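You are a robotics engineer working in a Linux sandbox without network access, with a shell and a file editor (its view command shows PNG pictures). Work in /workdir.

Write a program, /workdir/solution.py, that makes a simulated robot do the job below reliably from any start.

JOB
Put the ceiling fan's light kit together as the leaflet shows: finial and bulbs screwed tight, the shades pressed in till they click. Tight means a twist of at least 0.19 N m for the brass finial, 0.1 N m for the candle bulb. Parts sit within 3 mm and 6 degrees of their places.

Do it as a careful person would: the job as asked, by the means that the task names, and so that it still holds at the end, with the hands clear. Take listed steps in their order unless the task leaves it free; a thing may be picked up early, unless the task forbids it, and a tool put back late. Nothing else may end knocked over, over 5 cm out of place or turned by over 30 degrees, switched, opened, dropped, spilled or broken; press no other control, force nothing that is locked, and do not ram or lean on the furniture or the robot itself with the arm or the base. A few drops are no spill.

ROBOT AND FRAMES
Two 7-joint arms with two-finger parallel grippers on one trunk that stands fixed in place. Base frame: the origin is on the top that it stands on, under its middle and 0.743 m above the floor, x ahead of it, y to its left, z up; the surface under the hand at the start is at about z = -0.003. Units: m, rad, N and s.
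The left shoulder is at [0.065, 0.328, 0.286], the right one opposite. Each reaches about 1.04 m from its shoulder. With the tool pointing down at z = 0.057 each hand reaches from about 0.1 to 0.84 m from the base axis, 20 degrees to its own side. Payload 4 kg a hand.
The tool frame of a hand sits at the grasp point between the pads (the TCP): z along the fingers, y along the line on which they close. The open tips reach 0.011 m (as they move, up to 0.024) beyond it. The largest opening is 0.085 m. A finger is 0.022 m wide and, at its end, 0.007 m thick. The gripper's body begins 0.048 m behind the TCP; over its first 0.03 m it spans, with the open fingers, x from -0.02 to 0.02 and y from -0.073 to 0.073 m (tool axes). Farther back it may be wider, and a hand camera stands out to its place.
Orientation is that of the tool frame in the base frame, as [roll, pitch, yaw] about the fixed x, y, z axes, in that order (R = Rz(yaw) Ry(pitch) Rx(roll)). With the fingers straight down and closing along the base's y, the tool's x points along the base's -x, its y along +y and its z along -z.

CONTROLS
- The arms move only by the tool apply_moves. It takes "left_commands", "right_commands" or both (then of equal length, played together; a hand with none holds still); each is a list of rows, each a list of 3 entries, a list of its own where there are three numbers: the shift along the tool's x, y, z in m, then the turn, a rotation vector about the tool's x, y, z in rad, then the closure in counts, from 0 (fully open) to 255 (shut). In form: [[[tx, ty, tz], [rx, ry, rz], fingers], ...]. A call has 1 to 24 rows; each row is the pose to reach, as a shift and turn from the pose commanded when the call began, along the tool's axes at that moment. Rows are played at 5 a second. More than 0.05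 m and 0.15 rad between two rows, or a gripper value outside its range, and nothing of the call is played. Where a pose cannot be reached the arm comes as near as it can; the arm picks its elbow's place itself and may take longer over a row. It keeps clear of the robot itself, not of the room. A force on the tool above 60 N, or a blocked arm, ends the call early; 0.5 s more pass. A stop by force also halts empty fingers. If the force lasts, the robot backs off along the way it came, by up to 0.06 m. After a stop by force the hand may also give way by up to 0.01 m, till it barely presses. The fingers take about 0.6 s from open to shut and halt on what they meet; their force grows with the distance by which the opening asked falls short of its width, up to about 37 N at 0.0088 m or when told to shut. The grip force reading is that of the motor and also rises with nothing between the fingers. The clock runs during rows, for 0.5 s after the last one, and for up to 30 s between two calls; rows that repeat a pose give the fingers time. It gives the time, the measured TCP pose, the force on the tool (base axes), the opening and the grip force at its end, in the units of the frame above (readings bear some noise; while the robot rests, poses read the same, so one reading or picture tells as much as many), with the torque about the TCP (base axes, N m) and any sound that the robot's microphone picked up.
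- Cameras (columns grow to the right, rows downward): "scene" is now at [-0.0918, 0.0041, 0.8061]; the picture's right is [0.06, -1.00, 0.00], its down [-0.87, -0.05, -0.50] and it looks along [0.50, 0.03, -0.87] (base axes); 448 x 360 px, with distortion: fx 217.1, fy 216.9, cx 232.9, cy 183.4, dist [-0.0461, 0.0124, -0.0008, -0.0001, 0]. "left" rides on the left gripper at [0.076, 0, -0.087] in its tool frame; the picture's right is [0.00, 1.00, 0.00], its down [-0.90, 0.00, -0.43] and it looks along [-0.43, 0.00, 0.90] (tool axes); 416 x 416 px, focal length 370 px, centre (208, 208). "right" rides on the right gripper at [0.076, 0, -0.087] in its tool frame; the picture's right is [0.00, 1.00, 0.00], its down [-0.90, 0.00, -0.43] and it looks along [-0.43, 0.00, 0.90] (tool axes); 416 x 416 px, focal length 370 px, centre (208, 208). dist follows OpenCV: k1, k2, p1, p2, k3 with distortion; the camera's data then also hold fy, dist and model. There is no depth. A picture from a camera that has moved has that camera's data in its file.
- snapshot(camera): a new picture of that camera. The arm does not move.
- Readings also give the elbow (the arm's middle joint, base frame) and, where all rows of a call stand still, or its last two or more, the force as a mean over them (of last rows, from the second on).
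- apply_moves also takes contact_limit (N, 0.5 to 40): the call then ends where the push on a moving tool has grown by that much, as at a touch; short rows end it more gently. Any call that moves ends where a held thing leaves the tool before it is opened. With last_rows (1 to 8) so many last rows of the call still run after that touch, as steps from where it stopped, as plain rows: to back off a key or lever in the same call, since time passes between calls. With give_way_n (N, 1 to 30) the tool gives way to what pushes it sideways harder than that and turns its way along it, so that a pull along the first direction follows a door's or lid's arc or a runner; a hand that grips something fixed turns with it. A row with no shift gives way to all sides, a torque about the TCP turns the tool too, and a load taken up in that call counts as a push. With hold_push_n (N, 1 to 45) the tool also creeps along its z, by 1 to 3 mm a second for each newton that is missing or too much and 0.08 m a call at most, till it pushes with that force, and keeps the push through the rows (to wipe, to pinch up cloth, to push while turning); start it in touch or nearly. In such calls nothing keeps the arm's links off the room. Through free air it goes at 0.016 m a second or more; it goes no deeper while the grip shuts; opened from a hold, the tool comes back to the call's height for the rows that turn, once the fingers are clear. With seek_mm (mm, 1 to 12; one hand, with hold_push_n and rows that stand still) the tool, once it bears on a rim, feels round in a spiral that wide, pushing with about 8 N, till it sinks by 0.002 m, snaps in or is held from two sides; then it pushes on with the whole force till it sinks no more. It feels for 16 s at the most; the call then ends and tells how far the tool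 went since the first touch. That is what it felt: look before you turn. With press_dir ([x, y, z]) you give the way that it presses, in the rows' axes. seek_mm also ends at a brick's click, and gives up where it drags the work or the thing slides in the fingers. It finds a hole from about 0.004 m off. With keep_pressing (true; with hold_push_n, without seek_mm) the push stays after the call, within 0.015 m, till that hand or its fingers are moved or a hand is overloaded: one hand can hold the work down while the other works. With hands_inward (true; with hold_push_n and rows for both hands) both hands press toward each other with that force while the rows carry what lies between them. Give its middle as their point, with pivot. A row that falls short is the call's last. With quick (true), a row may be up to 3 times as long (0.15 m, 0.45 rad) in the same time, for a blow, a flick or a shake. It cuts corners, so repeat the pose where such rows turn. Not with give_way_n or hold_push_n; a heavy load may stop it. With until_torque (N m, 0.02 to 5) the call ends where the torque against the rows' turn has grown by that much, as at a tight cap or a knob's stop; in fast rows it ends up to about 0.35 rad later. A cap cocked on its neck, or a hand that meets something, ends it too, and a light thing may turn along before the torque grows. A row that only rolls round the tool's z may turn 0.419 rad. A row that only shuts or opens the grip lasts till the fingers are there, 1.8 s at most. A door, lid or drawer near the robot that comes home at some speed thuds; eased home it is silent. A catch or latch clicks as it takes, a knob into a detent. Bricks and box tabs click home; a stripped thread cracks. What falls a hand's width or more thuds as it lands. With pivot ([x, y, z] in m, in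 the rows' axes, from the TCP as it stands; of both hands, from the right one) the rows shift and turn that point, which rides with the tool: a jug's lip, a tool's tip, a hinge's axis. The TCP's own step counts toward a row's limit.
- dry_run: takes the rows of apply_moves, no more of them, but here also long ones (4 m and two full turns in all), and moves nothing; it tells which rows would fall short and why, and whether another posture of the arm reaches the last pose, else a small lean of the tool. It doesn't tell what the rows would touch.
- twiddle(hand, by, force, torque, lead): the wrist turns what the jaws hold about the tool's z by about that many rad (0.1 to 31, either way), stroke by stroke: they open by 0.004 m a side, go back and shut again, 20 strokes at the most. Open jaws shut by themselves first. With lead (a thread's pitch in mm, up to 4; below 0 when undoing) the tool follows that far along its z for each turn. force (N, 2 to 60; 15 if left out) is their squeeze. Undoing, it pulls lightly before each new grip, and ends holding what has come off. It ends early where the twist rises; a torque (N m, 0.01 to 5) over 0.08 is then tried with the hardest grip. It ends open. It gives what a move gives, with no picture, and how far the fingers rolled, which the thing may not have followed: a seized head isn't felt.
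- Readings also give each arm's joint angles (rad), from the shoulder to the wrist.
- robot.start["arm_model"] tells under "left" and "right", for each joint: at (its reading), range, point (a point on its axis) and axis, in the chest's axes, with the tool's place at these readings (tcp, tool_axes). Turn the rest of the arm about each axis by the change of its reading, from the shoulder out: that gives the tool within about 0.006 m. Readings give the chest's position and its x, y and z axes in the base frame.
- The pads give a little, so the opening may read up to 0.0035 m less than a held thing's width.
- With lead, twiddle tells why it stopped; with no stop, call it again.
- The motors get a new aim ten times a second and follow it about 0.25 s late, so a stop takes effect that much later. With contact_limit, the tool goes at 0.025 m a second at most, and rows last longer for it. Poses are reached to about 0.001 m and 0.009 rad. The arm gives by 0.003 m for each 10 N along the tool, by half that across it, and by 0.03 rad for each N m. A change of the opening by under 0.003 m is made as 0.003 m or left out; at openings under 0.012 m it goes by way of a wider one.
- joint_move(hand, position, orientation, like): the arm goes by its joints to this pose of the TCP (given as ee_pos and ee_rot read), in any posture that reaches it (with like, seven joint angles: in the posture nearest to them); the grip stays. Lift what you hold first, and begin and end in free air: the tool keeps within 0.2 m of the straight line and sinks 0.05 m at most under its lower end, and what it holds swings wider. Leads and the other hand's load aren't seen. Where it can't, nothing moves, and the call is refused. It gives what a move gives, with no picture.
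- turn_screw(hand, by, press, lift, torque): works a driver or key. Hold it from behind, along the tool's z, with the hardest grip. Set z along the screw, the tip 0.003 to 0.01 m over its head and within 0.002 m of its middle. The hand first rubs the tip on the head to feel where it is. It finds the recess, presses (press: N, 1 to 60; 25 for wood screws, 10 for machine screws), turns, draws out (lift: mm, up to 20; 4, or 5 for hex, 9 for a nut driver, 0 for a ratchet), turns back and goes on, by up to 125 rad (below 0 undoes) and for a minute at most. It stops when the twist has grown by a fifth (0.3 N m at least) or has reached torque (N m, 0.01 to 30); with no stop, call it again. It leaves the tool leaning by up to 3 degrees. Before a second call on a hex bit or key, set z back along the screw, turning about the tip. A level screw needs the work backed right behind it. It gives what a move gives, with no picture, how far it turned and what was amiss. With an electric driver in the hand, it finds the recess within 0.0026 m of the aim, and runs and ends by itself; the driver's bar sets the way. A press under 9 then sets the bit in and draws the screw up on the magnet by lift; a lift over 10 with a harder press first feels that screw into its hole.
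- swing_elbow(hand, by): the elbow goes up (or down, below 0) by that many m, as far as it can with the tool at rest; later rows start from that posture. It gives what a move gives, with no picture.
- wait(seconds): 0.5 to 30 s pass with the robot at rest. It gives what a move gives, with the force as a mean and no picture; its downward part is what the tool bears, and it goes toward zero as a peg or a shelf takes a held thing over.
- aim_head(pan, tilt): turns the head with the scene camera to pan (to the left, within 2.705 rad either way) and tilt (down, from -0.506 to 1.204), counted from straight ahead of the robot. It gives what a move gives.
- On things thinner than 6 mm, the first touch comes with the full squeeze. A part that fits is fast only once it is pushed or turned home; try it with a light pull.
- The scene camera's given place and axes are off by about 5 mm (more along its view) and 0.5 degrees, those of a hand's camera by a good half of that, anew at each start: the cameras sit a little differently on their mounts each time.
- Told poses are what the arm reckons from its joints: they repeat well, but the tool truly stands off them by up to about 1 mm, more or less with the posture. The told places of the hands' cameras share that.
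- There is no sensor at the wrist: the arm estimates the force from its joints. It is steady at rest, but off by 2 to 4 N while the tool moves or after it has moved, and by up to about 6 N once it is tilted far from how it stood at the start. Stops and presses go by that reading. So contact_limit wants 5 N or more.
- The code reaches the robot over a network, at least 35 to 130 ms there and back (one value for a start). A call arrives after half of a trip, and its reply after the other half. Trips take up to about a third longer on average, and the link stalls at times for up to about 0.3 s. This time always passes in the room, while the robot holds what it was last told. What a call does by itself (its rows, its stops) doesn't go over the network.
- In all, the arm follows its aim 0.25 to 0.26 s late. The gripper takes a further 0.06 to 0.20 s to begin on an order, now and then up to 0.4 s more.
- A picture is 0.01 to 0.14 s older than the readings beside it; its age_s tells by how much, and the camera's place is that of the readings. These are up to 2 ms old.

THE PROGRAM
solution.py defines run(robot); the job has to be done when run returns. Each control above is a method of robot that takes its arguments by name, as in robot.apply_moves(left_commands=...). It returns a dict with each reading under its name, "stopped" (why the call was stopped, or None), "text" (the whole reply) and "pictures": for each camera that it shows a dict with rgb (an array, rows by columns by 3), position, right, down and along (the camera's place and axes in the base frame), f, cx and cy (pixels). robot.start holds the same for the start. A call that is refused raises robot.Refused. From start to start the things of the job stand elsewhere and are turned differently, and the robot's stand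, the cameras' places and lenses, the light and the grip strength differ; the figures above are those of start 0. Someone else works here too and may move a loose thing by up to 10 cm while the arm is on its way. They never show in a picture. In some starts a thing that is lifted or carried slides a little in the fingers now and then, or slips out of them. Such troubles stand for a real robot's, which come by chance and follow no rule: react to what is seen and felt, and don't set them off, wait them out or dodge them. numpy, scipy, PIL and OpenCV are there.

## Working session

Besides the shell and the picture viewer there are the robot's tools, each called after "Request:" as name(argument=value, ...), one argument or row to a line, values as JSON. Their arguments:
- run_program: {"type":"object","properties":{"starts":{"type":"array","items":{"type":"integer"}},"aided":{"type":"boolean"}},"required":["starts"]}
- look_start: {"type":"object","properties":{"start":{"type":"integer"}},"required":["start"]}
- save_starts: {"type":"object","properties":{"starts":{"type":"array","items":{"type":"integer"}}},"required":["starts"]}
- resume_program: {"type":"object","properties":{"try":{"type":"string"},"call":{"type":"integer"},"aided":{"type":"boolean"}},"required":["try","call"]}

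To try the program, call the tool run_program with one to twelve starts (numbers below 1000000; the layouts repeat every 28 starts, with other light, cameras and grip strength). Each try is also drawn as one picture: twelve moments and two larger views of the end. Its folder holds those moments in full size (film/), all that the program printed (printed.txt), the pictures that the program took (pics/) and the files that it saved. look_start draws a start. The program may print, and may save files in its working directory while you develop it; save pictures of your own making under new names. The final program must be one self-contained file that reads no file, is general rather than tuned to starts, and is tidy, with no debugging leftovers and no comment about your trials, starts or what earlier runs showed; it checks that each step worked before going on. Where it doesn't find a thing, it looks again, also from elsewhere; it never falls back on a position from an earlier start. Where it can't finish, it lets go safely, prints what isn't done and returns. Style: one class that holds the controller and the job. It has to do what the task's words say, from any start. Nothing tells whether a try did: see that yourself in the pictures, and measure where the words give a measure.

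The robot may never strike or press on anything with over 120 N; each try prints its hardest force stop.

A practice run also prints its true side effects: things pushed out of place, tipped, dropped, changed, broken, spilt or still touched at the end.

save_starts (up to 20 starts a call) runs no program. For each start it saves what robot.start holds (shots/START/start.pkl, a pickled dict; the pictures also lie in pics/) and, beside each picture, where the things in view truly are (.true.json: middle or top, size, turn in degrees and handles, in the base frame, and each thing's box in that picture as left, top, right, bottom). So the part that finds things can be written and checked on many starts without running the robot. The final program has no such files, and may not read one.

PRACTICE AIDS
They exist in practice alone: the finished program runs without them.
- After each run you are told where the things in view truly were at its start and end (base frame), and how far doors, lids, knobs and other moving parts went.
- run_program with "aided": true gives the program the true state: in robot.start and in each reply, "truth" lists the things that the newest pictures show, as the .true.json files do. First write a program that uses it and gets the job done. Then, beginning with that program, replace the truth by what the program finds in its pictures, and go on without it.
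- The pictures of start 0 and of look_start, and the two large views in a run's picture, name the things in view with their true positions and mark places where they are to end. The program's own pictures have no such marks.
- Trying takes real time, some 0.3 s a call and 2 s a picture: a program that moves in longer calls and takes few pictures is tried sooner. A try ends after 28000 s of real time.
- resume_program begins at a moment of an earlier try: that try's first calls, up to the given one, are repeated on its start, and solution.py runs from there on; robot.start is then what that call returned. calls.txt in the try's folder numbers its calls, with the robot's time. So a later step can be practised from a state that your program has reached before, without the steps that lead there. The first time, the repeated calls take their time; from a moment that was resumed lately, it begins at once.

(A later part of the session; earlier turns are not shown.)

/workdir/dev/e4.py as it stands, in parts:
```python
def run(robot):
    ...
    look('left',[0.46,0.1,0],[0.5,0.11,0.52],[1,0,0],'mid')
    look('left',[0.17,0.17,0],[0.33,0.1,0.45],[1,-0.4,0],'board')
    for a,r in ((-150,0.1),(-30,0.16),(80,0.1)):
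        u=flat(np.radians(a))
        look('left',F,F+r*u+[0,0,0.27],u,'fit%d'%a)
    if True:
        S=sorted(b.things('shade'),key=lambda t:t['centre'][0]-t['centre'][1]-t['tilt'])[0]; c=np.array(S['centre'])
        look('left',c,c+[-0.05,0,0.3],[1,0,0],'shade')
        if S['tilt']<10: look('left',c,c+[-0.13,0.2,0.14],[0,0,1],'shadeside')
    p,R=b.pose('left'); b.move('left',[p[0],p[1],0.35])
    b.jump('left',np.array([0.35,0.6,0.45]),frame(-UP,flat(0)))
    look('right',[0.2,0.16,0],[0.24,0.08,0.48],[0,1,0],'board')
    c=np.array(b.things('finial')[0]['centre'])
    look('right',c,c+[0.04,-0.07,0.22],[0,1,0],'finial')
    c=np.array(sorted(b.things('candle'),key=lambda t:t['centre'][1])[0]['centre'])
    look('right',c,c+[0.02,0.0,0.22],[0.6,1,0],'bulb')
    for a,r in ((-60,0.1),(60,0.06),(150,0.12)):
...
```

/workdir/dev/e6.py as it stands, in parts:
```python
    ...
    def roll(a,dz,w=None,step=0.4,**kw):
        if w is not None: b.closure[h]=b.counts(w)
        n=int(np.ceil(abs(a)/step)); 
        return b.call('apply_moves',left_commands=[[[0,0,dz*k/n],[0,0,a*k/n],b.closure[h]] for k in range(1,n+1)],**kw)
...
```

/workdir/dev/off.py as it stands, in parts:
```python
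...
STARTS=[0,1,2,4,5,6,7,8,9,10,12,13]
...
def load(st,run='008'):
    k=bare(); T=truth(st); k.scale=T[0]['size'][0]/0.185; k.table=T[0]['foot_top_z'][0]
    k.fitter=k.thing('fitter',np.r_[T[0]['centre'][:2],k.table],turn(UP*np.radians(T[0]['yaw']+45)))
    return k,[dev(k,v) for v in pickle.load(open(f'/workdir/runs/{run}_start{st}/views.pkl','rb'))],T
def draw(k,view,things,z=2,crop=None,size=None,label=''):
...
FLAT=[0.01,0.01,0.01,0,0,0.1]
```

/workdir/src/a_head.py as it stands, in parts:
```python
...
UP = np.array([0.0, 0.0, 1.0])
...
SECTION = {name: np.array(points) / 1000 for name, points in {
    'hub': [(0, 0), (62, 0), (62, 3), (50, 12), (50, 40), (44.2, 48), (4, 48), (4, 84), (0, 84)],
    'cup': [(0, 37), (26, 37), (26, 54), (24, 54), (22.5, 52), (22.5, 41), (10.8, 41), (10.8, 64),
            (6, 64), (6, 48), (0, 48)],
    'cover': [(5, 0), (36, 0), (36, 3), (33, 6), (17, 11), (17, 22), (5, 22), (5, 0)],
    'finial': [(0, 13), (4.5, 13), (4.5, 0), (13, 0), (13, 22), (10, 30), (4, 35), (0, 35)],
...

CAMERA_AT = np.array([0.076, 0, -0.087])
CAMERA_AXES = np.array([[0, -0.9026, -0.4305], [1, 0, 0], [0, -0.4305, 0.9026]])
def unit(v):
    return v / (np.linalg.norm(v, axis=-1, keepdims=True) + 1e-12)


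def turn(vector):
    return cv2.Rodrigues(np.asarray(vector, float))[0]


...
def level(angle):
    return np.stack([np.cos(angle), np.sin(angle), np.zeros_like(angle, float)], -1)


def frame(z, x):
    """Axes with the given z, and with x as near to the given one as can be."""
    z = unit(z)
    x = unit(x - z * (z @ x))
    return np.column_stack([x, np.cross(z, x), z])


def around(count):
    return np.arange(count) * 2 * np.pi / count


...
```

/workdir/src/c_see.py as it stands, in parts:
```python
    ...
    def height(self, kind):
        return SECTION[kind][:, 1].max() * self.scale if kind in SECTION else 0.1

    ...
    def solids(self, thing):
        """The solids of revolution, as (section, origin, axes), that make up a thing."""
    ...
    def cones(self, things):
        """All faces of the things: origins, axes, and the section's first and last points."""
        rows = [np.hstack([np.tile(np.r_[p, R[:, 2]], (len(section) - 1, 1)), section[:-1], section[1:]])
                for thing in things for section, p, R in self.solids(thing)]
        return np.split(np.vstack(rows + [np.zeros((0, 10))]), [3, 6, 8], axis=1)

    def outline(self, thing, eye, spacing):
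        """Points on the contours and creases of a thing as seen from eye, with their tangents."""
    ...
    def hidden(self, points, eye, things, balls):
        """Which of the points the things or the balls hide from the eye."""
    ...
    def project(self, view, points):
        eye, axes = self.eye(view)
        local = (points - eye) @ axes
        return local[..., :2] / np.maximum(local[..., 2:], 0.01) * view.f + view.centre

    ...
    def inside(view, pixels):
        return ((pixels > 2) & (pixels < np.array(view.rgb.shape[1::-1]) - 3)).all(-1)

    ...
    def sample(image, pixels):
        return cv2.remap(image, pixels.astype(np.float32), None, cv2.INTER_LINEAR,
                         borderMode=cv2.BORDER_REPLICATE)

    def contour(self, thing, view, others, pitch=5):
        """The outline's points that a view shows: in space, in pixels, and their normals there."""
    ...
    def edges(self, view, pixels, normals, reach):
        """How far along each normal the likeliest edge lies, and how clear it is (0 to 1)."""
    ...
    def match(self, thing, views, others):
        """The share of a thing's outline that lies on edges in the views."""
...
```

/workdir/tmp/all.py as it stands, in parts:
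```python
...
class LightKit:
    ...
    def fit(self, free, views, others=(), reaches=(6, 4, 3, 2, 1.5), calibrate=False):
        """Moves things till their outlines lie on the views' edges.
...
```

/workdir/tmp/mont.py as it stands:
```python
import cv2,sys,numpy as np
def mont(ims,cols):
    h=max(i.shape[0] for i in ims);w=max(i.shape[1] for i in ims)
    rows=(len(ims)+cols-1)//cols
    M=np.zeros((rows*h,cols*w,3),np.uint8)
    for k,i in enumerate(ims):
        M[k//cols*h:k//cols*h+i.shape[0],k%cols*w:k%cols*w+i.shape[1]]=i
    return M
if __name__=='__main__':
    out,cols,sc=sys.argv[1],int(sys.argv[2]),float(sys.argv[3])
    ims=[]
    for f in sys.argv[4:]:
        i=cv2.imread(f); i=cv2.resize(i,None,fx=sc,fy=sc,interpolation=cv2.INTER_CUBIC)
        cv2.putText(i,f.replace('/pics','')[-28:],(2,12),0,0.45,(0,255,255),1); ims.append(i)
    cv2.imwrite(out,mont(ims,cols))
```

View /workdir/tmp/v.png

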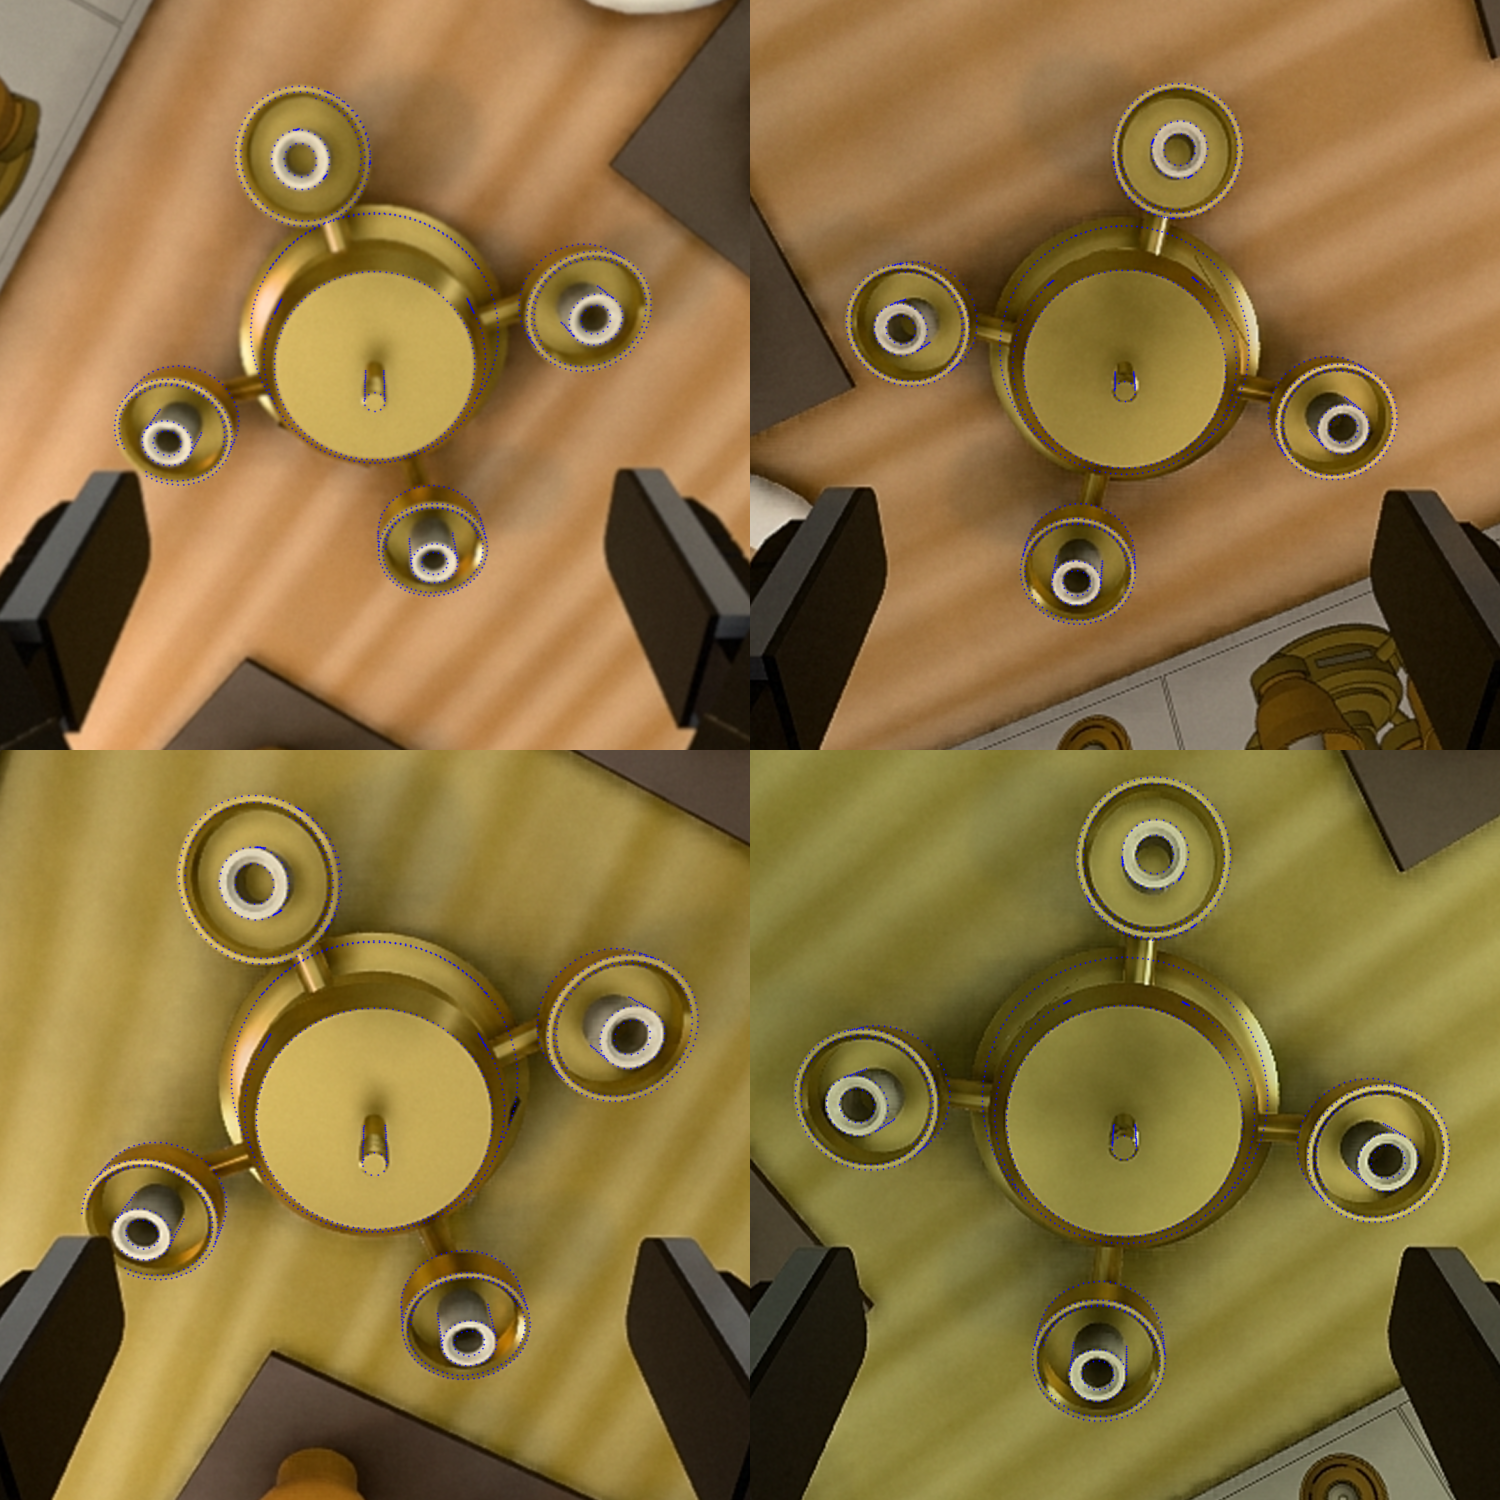

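```bash
cd /workdir; cat > tmp/t2.py <<'EOF'
exec(open('/workdir/dev/off.py').read())
C=pickle.load(open('/workdir/tmp/cal.pkl','rb')); S={}
for st in STARTS:
    k,V,T=load(st); k.mount=C[st][0]
    for v in V:
        if v.tag in('board','shades','finial','bulb','shade',''):
            if v.tag=='board': S.setdefault('table',[]).append(np.median(v.rgb[:250].reshape(-1,3),0))
            for t in T:
                n=t['name'].split()[-1]
                if (v.camera=='scene')!=(n=='leaflet'): continue
                r={'bulb':0.009,'finial':0.008,'cover':0.025,'shade':0.025,'fitter':0.03,'leaflet':0.06,'board':0.07}[n]
                P=np.array(t['centre'])+r*np.vstack([level(around(8)),0.5*level(around(6))])
                px=k.project(v,P)
                if not k.inside(v,px).all() or k.hidden(P,v.at,[],v.balls).any(): continue
                S.setdefault(n,[]).append(np.median(k.sample(v.rgb,px[None])[0],0))
for n,c in S.items():
    c=np.array(c); q=lambda x:np.round(np.percentile(x,[0,5,50,95,100]),2)
    print(n,len(c),'B/max',q(c[:,2]/c.max(1)),'G/R',q(c[:,1]/c[:,0]),'max',q(c.max(1)).astype(int))
EOF
python3 tmp/t2.py
```

```text
leaflet 12 B/max [0.64 0.67 0.77 0.81 0.83] G/R [0.84 0.85 0.91 0.97 0.99] max [126 129 142 164 170]
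shade 70 B/max [0.   0.01 0.05 0.11 0.31] G/R [0.53 0.54 0.62 0.72 0.75] max [ 76  81  95 126 200]
table 24 B/max [0.41 0.45 0.54 0.64 0.66] G/R [0.69 0.71 0.81 0.89 0.93] max [134 141 178 230 245]
cover 29 B/max [0.22 0.22 0.36 0.42 0.43] G/R [0.8  0.81 0.85 0.92 0.96] max [ 88  95 153 208 213]
finial 38 B/max [0.17 0.22 0.32 0.45 0.5 ] G/R [0.75 0.76 0.83 0.95 0.96] max [ 99 113 141 206 238]
bulb 133 B/max [0.79 0.8  0.88 1.   1.  ] G/R [0.9  0.91 0.98 1.04 1.05] max [167 202 242 254 254]
board 26 B/max [0.51 0.51 0.57 0.69 0.72] G/R [0.75 0.76 0.83 0.9  0.92] max [ 60  71  86 110 115]
```

```bash
cd /workdir; cat > src/d_find.py <<'EOF'

    # ------------------------------------------------------------------ finding things

    def ridges(self, view):
        """For twelve directions, how clear an edge across that direction lies near each pixel."""
        if view.ridges is None:
            dx, dy = (cv2.Sobel(view.image, cv2.CV_32F, *order, scale=0.125) for order in ((1, 0), (0, 1)))
            slope = np.array([np.linalg.norm(dx * np.cos(a) + dy * np.sin(a), axis=2) for a in around(24)[:12]])
            clear = np.maximum(slope - 1.5 * np.roll(slope, 6, 0) - 0.005, 0).astype(np.float32)
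            view.ridges = np.array([cv2.GaussianBlur(cv2.dilate(c / (c + 0.04), None), (0, 0), 1) for c in clear])
        return view.ridges

    def rests(self, kind):
        """The ways a thing may rest: the height of its middle over the table, and its axes."""
        half = self.height(kind) / 2
        if kind in ('fitter', 'leaflet'):
            alike = kind == 'fitter' and all(index is None for _, index in self.mounted)
            return [(half, [turn(UP * a) for a in around(120)[:30 if alike else 120]])]
        rests = [(half + 0.005, [np.eye(3)])]
        for rise, slope in {'finial': [(0.016, 0)], 'shade': [(0.039, 0.17)],
                            'bulb': [(0.02, 0), (0.024, 0.45), (0.024, -0.45)]}.get(kind, []):
            rests.append((rise, [frame(level(a) + slope * UP, UP) for a in around(30)]))
        return rests

    def coloured_like(self, kind, view, middles):
        """Whether the view shows that kind's colour at these places: how blue it is tells most."""
        def colours(points):
            pixels = self.project(view, points)
            return self.sample(view.rgb, pixels), self.inside(view, pixels).all(1)
        spread, least, most = {'bulb': (0.007, 0.72, 1), 'shade': (0.02, 0, 0.36), 'cover': (0.022, 0, 0.55),
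                               'finial': (0.008, 0, 0.55), 'holder': (0.0095, 0.25, 0.8),
                               'fitter': (0.025, 0, 0.6), 'leaflet': (0.06, 0.55, 1)}[kind]
        middles = middles[:, None] + (kind == 'holder') * self.height(kind) / 2 * UP
        rgb, good = colours(middles + spread * level(around(7)))
        blue, light = np.median(rgb[..., 2] / (rgb.max(2) + 1), 1), np.median(rgb.max(2), 1)
        if kind == 'holder':
            good &= colours(middles)[0][:, 0].max(1) < 0.65 * light
        return good & (blue >= least) & (blue <= most) & (light > (130 if kind == 'bulb' else 35))

    def guesses(self, kind, view, centre, span):
        """Poses near the centre in which a thing's outline meets the view's edges, best first."""
        step = 0.008 if kind == 'leaflet' else 0.003
        tile = np.stack(np.meshgrid(*[np.arange(-20, 20) * step] * 2, [0]), -1).reshape(-1, 3)
        count = int(np.ceil(span / (20 * step)))
        corners = (np.arange(count) - (count - 1) / 2) * 40 * step
        ridges, eye, found = self.ridges(view), self.eye(view)[0], []
        for x, y, (rise, turns) in itertools.product(corners, corners, self.rests(kind)):
            middle = np.array([centre[0] + x, centre[1] + y, self.table + rise])
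            shifts = tile[self.coloured_like(kind, view, middle + tile)]
            for R in turns if len(shifts) else []:
                thing = self.thing(kind, middle - R[:, 2] * self.height(kind) / 2, R)
                points, tangents = self.outline(thing, eye, 0.008 if kind in ('fitter', 'shade') else 0.003)
                keep = np.flatnonzero(~self.hidden(points, eye, [thing], np.zeros((0, 4))))
                keep = keep[::max(1, len(keep) // (80 if kind == 'fitter' else 32))]
                along = self.project(view, points[keep] + 1e-4 * tangents[keep]) - self.project(view, points[keep])
                way = np.round(np.arctan2(-along[:, 0], along[:, 1]) / np.pi * 12).astype(int) % 12
                pixels = self.project(view, points[keep] + shifts[:, None])
                seen = self.inside(view, pixels)
                pixels = ((pixels + 0.5) * seen[..., None]).astype(int)
                scores = np.mean(ridges[way, pixels[..., 1], pixels[..., 0]] * seen, 1)
                while scores.max() > 0.3 and kind != 'leaflet' or scores.min() >= 0:
                    best = shifts[scores.argmax()]
                    found.append((scores.max(), self.thing(kind, thing.p + best, R)))
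                    scores[np.linalg.norm(shifts - best, axis=1) < 0.025] = -1
        return [thing for _, thing in sorted(found, key=lambda pair: -pair[0])]

    def overlap(self, one, two):
        """Whether two things would have to share their room."""
        if {one.kind, two.kind} == {'holder', 'bulb'}:
            return False
        cores = [np.array([np.r_[self.middle(t) + k * 0.2 * self.height(t.kind) * t.R[:, 2], 0.006]
                           for k in (-1, 0, 1)]) for t in (one, two)]
        return min(self.gaps(cores[0], self.obstacles([two])).min(),
                   self.gaps(cores[1], self.obstacles([one])).min()) < 0

    def find(self, kind, views, centre, span, known, tries=14):
        """The things of a kind that the views show near the centre, besides the known ones."""
        tried, fitted = [], []
        for guess in itertools.chain(*itertools.zip_longest(*[self.guesses(kind, v, centre, span) for v in views])):
            if guess is None or len(tried) >= tries:
                continue
            heading = guess.R[:, 2 if kind in SECTION else 0]
            if any(np.linalg.norm(self.middle(guess) - p) < 0.015 and heading @ z > 0.5 for p, z in tried):
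                continue
            if any(self.overlap(guess, other) for other in known):
                continue
            tried.append((self.middle(guess), heading))
            self.fit([(guess, SPREAD[kind])], views, known)
            guess.score = self.match(guess, views, known)
            fitted.append(guess)
        found = []
        for thing in sorted(fitted, key=lambda t: -t.score):
            if thing.score > SEEN and not any(self.overlap(thing, other) for other in known + found):
                found.append(thing)
        return found

    def obstacles(self, things):
        """The things' outer faces, ready for gaps()."""
        origin, axis, first, last = self.cones(things)
        outer = last[:, 1] > first[:, 1]
        return origin[outer], axis[outer], first[outer], last[outer], [t for t in things if t.kind == 'leaflet']

    @staticmethod
    def gaps(balls, obstacles):
        """How far each ball keeps clear of the obstacles."""
        origin, axis, first, last, leaflets = obstacles
        points = balls[:, :3]
        h = points @ axis.T - np.sum(origin * axis, 1)
        square = np.sum(points ** 2, 1)[:, None] - 2 * points @ origin.T + np.sum(origin ** 2, 1)
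        share = np.clip((h - first[:, 1]) / (last[:, 1] - first[:, 1]), 0, 1)
        beside = np.sqrt(np.abs(square - h ** 2)) - first[:, 0] - share * (last[:, 0] - first[:, 0])
        beyond = np.maximum(first[:, 1] - h, h - last[:, 1])
        gap = np.hypot(np.maximum(beside, 0), np.maximum(beyond, 0)) + np.minimum(np.maximum(beside, beyond), 0)
        gap = gap.min(1, initial=1.0)
        for leaflet in leaflets:
            x, y, z = ((points - leaflet.p) @ leaflet.R).T
            faces = np.max([np.abs(x) - 0.21, 0.89 * y + 0.45 * z, z - 0.265, -0.98 * (y + 0.195) + 0.21 * z], 0)
            gap = np.minimum(gap, faces - 0.015)
        return gap - balls[:, 3]
EOF
python3 - <<'EOF'
p='/workdir/src/a_head.py'; s=open(p).read()
s=s.replace("CAMERA_AT = ","""# How far a first guess may be off along and about a thing's own axes, in m and rad.
SPREAD = {'fitter': [0.01, 0.01, 0.001, 0, 0, 0.1], 'leaflet': [0.02, 0.02, 0.002, 0, 0, 0.1],
          'holder': [0.005, 0.005, 0.001, 0, 0, 0], 'cover': [0.005, 0.005, 0.004, 0.05, 0.05, 0],
          'finial': [0.004, 0.004, 0.004, 0.2, 0.2, 0], 'bulb': [0.005, 0.005, 0.005, 0.2, 0.2, 0],
          'shade': [0.005, 0.005, 0.004, 0.1, 0.1, 0]}
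SEEN = 0.4

CAMERA_AT = """).replace("(62, 0), (62, 3)","(66, 0), (66, 3)")
open(p,'w').write(s)
EOF
cat > tmp/t3.py <<'EOF'
exec(open('/workdir/dev/off.py').read())
C=pickle.load(open('/workdir/tmp/cal.pkl','rb'))
def one(st):
    k,V,T=load(st); k.mount,k.scale,k.fitter.p,k.fitter.R=C[st]; known=[k.fitter]; out=f'{st}'
    for kind,tags,c,span in [('cover',['board'],[0.2,0.17],0.24),('bulb',['board'],[0.2,0.17],0.24),('holder',['board'],[0.2,0.17],0.24),('finial',['board'],[0.2,0.17],0.24),('shade',['shades','shade'],[0.8,0.17],0.3),('leaflet',[''],[0.5,-0.15],0.3),('fitter',['mid'],[0.48,0.1],0.2)]:
        t=time.time(); W=[v for v in V if v.tag in tags]; F=k.find(kind,W,c,span,known if kind!='fitter' else []); 
        err=lambda f:min([np.linalg.norm(k.middle(f)-u['centre']) for u in T if u['name'].endswith(kind)]+[0.999])*1e3
        out+=f' | {kind[:3]} {time.time()-t:.0f}s '+' '.join('%d'%(f.score*100)+('/%.0f'%err(f) if kind!='holder' else '') for f in F[:6])
        if kind!='fitter': known+=F[:{'cover':1,'finial':1,'leaflet':1}.get(kind,4)]
    print(out,flush=True)
    return [draw(k,v,known,1,label=str(st)) for v in V if v.tag=='board'][0],draw(k,V[0],known,1,label=str(st)),known
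from multiprocessing import Pool
R=Pool(2).map(one,STARTS)
cv2.imwrite('/workdir/tmp/v.png',mont([r[0] for r in R],4)); cv2.imwrite('/workdir/tmp/v2.png',mont([r[1] for r in R],4)); pickle.dump({s:r[2] for s,r in zip(STARTS,R)},open('/workdir/tmp/known.pkl','wb'))
EOF
time python3 tmp/t3.py
```

```text
0 | cov 1s 82/1 40/366 | bul 3s 71/1 69/6 65/6 63/6 | hol 0s 65 59 58 | fin 5s 50/1 40/143 | sha 2s 74/3 71/1 66/2 60/2 40/46 | lea 1s 82/226 41/118 | fit 7s 61/10
2 | cov 1s 75/3 47/429 | bul 4s 72/5 72/4 71/4 69/3 44/213 | hol 0s 62 61 57 56 | fin 5s 50/387 48/4 | sha 2s 77/3 61/2 56/0 55/0 | lea 1s 70/260 43/121 | fit 7s 68/7
1 | cov 1s 79/2 42/381 | bul 3s 72/5 69/4 65/1 61/2 | hol 0s 62 57 55 | fin 4s 51/5 | sha 2s 80/1 78/0 72/3 72/1 | lea 2s 62/229 44/120 | fit 7s 70/6
4 | cov 1s 84/5 47/354 | bul 4s 75/5 73/9 69/10 68/4 45/153 | hol 0s 61 60 56 53 | fin 4s 52/2 | sha 2s 85/3 68/1 62/4 | lea 2s 68/220 | fit 7s 68/10 40/127
7 | cov 1s 74/1 | bul 4s 66/3 66/3 64/2 64/7 | hol 0s 50 50 49 48 | fin 2s 56/339 | sha 2s 79/1 77/1 69/2 69/1 | lea 2s 78/324 43/198 | fit 3s 73/7
5 | cov 1s 83/4 44/398 | bul 4s 70/1 69/3 67/1 65/3 | hol 0s 60 59 58 54 | fin 4s 58/4 46/371 | sha 3s 77/1 72/1 63/3 57/3 | lea 2s 63/228 | fit 8s 67/8
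8 | cov 1s 78/3 44/375 | bul 3s 68/4 67/7 63/4 62/0 48/183 | hol 0s 61 59 57 | fin 3s 52/2 44/287 | sha 2s 76/1 59/1 58/2 | lea 2s 57/251 40/123 | fit 7s 59/7
6 | cov 0s 82/2 43/422 | bul 4s 77/6 77/6 76/5 73/5 | hol 0s 68 66 66 64 | fin 2s 61/3 56/150 40/356 | sha 2s 86/1 85/2 79/2 74/2 | lea 1s 70/280 47/111 | fit 6s 74/9
9 | cov 0s 71/1 42/400 | bul 3s 71/3 67/4 66/1 64/5 | hol 0s 66 65 65 | fin 2s 60/3 41/390 | sha 2s 81/2 76/1 73/4 67/2 | lea 2s 70/245 | fit 4s 70/8
12 | cov 0s 75/6 | bul 4s 65/1 63/1 60/2 45/10 | hol 0s 56 55 53 52 | fin 2s 64/396 56/5 | sha 2s 77/2 72/1 70/1 69/2 | lea 2s 83/251 57/361 | fit 6s 72/9 41/130
10 | cov 1s 64/2 | bul 4s 78/8 75/4 74/5 74/4 | hol 0s 65 63 62 | fin 4s 60/4 | sha 2s 84/1 82/1 80/0 73/1 | lea 1s 67/355 47/114 | fit 6s 72/6 43/140 40/141
13 | cov 1s 74/3 42/389 | bul 3s 75/2 71/3 70/2 69/2 44/198 | hol 0s 68 67 62 | fin 2s 66/2 54/332 54/368 43/166 | sha 2s 88/2 87/1 76/3 74/2 | lea 2s 68/223 47/112 | fit 5s 74/6
real	1m46.397s
user	3m27.684s
sys	0m1.260s
```

```bash
cd /workdir; python3 -c "
import cv2,numpy as np
a=cv2.imread('tmp/v.png'); b=cv2.imread('tmp/v2.png')[:360,:1664]
cv2.imwrite('tmp/v1.png',np.vstack([a[416:],b]))"
```

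```text
(no output)
```

View /workdir/tmp/v1.png

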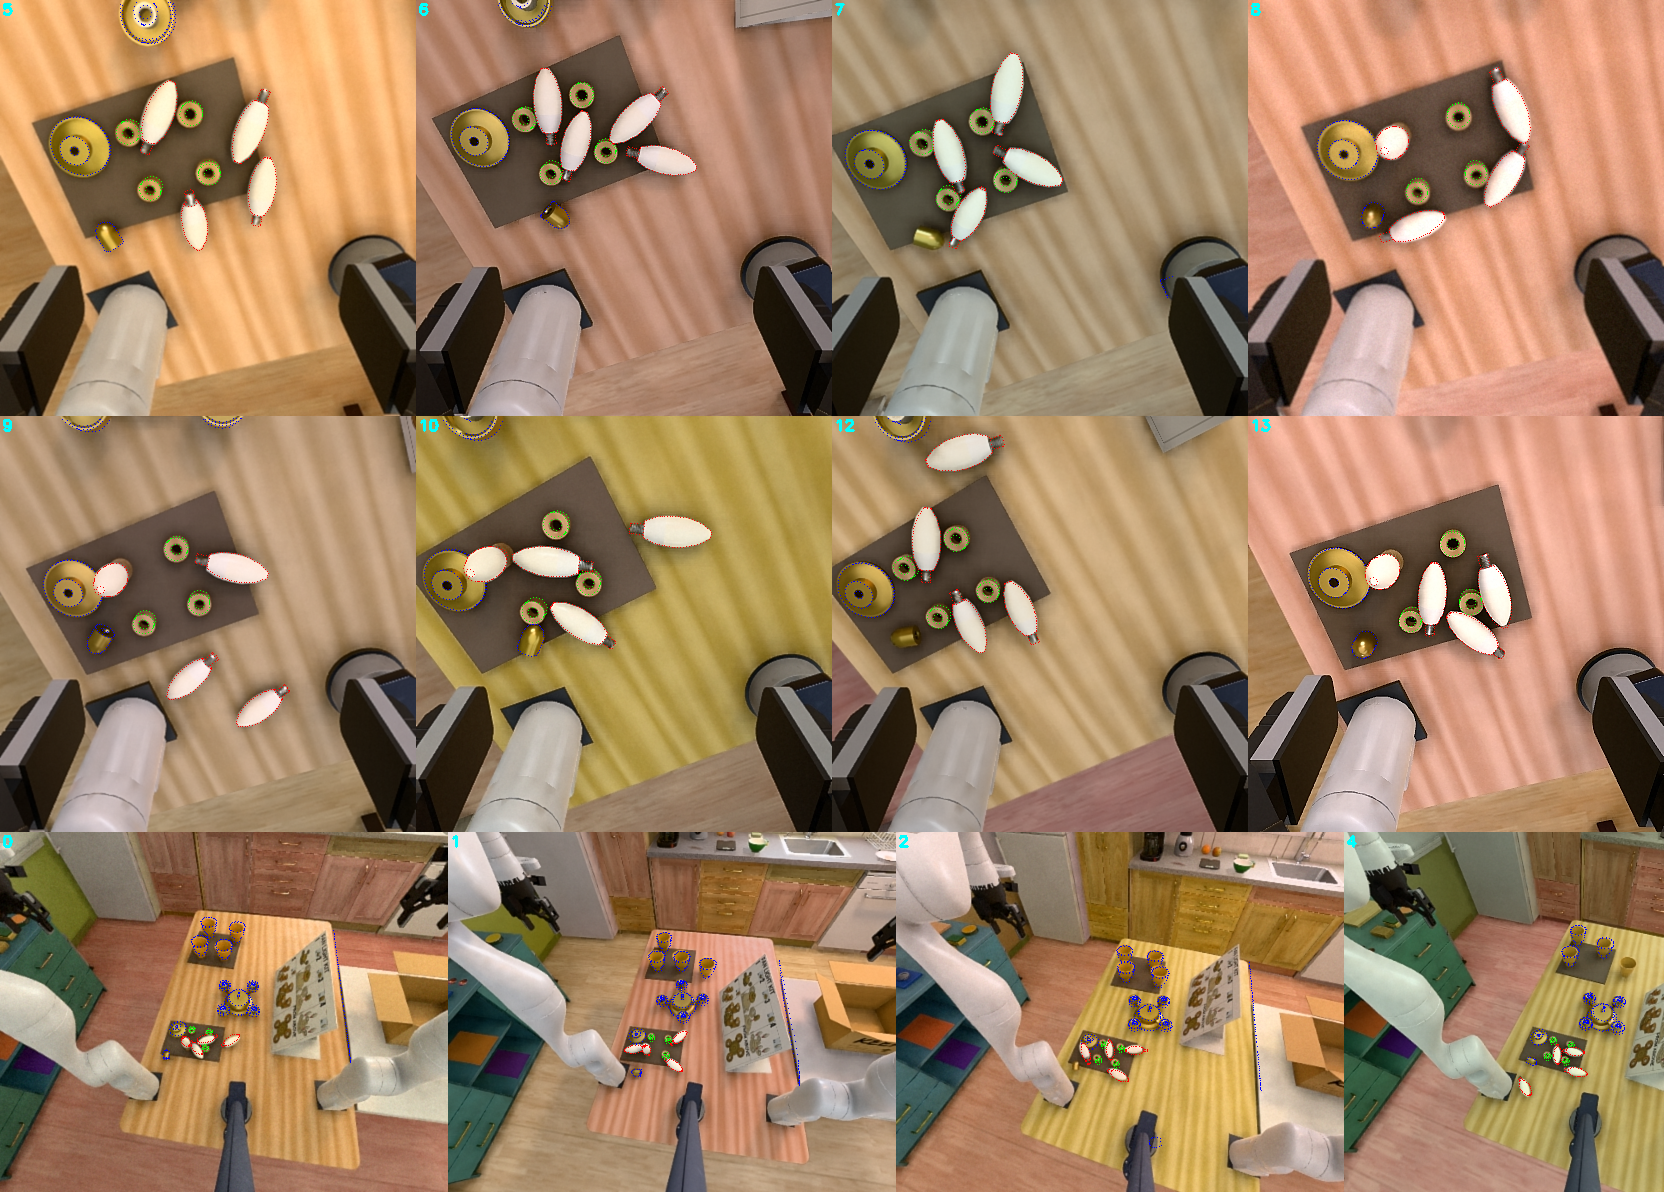

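```bash
cd /workdir; cat > tmp/t4.py <<'EOF'
exec(open('/workdir/dev/off.py').read())
C=pickle.load(open('/workdir/tmp/cal.pkl','rb')); K=pickle.load(open('/workdir/tmp/known.pkl','rb'))
SECTION['finial']=np.array([(0, 13), (4.5, 13), (4.5, 0), (13, 0), (13, 21), (11.5,27), (8.5, 32), (4, 35), (0, 35)])/1e3
SECTION['hub']=np.array([(0, 0), (66, 0), (66, 4), (50, 12), (50, 40), (44.2, 48), (4, 48), (4, 84), (0, 84)])/1e3
D=[]
for st in STARTS:
    k,V,T=load(st); k.mount,k.scale,k.fitter.p,k.fitter.R=C[st]
    th=[k.fitter]+[f for f in K[st][1:] if f.kind=='holder' or f.kind!='leaflet' and f.score>0.47 and min(np.linalg.norm(k.middle(f)-u['centre']) for u in T if u['name'].endswith(f.kind))<0.012]
    D.append((k,[v for v in V if v.camera!='scene'],th,T[0]['size'][0]/0.185,k.table))
k,V,T=load(3,'005'); V=[v for v in V if v.tag.startswith(('fit','mid'))]; k.fit([(k.fitter,FLAT)],V,reaches=(10,8,6,5,4,3,2,2,1.5),calibrate=True); D+=[(k,V+[V[-1]]*4,[k.fitter],0.984,-0.002)]
def near(k,t,V): return [v for v in V if k.inside(v,k.project(v,k.middle(t))) and np.linalg.norm(v.at-t.p)<0.5]
for it,reach in enumerate((3,2,1.5,1.5)):
    H={n:[np.zeros((s.size,s.size)),np.zeros(s.size)] for n,s in SECTION.items()}; sc={}; ds=[]
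    for k,V,th,s0,z0 in D:
        k.fit([(k.fitter,FLAT)],[v for v in V if v.tag.startswith(('fit','mid'))],th,reaches=(2,1.5),calibrate=True); ds.append((k.scale/s0,k.fitter.p[2]-z0))
        for t in th:
            W=near(k,t,V)
            if t.kind!='fitter': k.fit([(t,SPREAD[t.kind])],W,th,reaches=(3,1.5))
            sc.setdefault(t.kind,[]).append(k.match(t,W,th))
            for v in W:
                if np.linalg.norm(v.at-t.p)>0.4: continue
                P,px,n=k.contour(t,v,th,3)
                if not len(P): continue
                off,cl=k.edges(v,px,n,reach); w=cl/(1+(off/(0.5*reach))**2)**2
                best=np.full(len(P),9.0)
                for j,(sec,p,R) in enumerate(k.solids(t)):
                    name=t.kind if t.kind!='fitter' else ('hub' if j==0 else 'cup')
                    L=(P-p)@R; r=np.hypot(L[:,0],L[:,1]); q=np.c_[r,L[:,2]]; d=np.diff(sec,axis=0)
                    u=np.clip(((q[:,None]-sec[:-1])*d).sum(2)/(d*d).sum(1),0,1); e=np.linalg.norm(sec[:-1]+u[...,None]*d-q[:,None],axis=2); i=e.argmin(1); m=e.min(1)<1e-6
                    if not m.any(): continue
                    out=unit(L*[1,1,0])@R.T
                    gr=((k.project(v,P+1e-3*out)-px)*n).sum(1); gh=((k.project(v,P+1e-3*R[:,2])-px)*n).sum(1)
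                    J=np.zeros((len(P),len(sec),2)); a=np.arange(len(P)); uu=u[a,i]
                    J[a,i]=np.c_[gr,gh]*(1-uu)[:,None]; J[a,i+1]=np.c_[gr,gh]*uu[:,None]; J=J.reshape(len(P),-1)[m]
                    H[name][0]+=(J.T*w[m])@J; H[name][1]+=(J.T*w[m])@off[m]
    for n,(A,b) in H.items():
        s=SECTION[n]; A=A+np.eye(len(b))*20
        for i in range(len(s)):
            if s[i,1]==0: A[2*i+1,2*i+1]+=1e9
            if s[i,0]==0: A[2*i,2*i]+=1e9
            for c in (0,1):
                if i+1<len(s) and abs(s[i,c]-s[i+1,c])<2e-5:
                    e=np.zeros(len(b)); e[2*i+c]=1; e[2*i+2+c]=-1; A+=1e9*np.outer(e,e)
        SECTION[n]=s+np.round(np.linalg.solve(A,b).reshape(-1,2),2)/1e3
    print({n:round(np.mean(x),3) for n,x in sc.items()},np.mean(ds,0),np.std(ds,0))
for n,s in SECTION.items(): print(n,[tuple(float(x) for x in np.round(p*1e3,1)) for p in s])
print('rest z',{kind:np.round([(t.p[2]-k.fitter.p[2])*1e3 for k,V,th,_,_ in D for t in th if t.kind==kind and t.R[2,2]>0.99][:14],1) for kind in ('cover','holder','finial','bulb','shade')})
ims=[]
for i,kind,tag,r in [(0,'finial','finial',.03),(3,'finial','finial',.03),(5,'finial','finial',.03),(11,'finial','finial',.03),(5,'cover','finial',.05),(5,'bulb','bulb',.055),(5,'shade','shadeside',.07),(12,'fitter','fitside',.11)]:
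    k,V,th,_,_=D[i]; v=[v for v in V if v.tag==tag][0]; t=min([t for t in th if t.kind==kind],key=lambda t:np.linalg.norm(k.project(v,k.middle(t))-208))
    ims.append(draw(k,v,th,200/(r*370/np.linalg.norm(v.at-k.middle(t))),(k.middle(t),r),400))
cv2.imwrite('/workdir/tmp/v.png',mont(ims,4))
EOF
time python3 tmp/t4.py
```

```text
{'fitter': np.float64(0.715), 'cover': np.float64(0.751), 'bulb': np.float64(0.659), 'holder': np.float64(0.577), 'finial': np.float64(0.649), 'shade': np.float64(0.665)} [1.001  0.0004] [0.0045 0.0006]
{'fitter': np.float64(0.738), 'cover': np.float64(0.756), 'bulb': np.float64(0.677), 'holder': np.float64(0.627), 'finial': np.float64(0.663), 'shade': np.float64(0.703)} [1.     0.0005] [0.0038 0.0006]
{'fitter': np.float64(0.743), 'cover': np.float64(0.758), 'bulb': np.float64(0.686), 'holder': np.float64(0.663), 'finial': np.float64(0.671), 'shade': np.float64(0.712)} [0.9987 0.0006] [0.0036 0.0006]
{'fitter': np.float64(0.745), 'cover': np.float64(0.76), 'bulb': np.float64(0.689), 'holder': np.float64(0.68), 'finial': np.float64(0.682), 'shade': np.float64(0.715)} [0.9979 0.0006] [0.0038 0.0006]
hub [(0.0, 0.0), (66.1, 0.0), (66.1, 6.9), (51.7, 12.0), (51.7, 37.5), (44.4, 47.7), (4.0, 47.7), (4.0, 83.7), (0.0, 83.7)]
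cup [(0.0, 39.0), (26.2, 39.0), (26.2, 53.7), (23.9, 53.7), (22.2, 50.8), (22.2, 41.0), (10.8, 41.0), (10.8, 63.7), (5.9, 63.7), (5.9, 48.0), (0.0, 48.0)]
cover [(5.0, 0.0), (35.9, 0.0), (35.9, 2.9), (33.0, 6.0), (16.9, 11.0), (16.9, 21.7), (5.2, 21.7), (5.2, 0.0)]
finial [(0.0, 13.0), (4.6, 13.0), (4.6, 0.0), (12.9, 0.0), (12.9, 21.3), (11.7, 26.9), (8.3, 31.9), (3.9, 34.9), (0.0, 34.9)]
bulb [(0.0, 0.0), (5.4, 0.0), (5.4, 14.9), (8.8, 14.9), (14.0, 26.8), (15.6, 37.0), (16.0, 47.9), (15.3, 59.7), (10.8, 74.9), (3.7, 85.8), (0.0, 85.8)]
shade [(18.0, 0.0), (21.2, 0.0), (21.2, 15.4), (28.0, 24.3), (33.9, 34.6), (36.9, 62.3), (43.4, 83.8), (39.6, 83.8), (34.5, 62.0), (31.0, 34.0), (17.8, 15.0), (17.8, 0.0)]
holder [(6.0, 0.0), (13.5, 0.0), (13.5, 16.4), (6.1, 16.4), (6.1, 0.0)]
rest z {'cover': array([3.2, 6.6, 4.8, 7.9, 4.2, 6.4, 6.2, 9.6, 8.1, 5.4, 3.5, 3.2]), 'holder': array([4. , 3.7, 4.1, 4.5, 3.4, 5.2, 6.5, 4.5, 5. , 4.9, 3.5, 4.6, 4.7, 3.6]), 'finial': array([8.9, 7. ]), 'bulb': array([ 8.9,  7.3, 15. ,  8.9,  7.5,  7. ]), 'shade': array([5.1, 5.1, 4.5, 5.1, 5.9, 5.6, 2.4, 5. , 5.9, 6. , 4.3, 4.1, 4.2, 3.4])}
real	0m52.058s
user	0m47.906s
sys	0m3.665s
```

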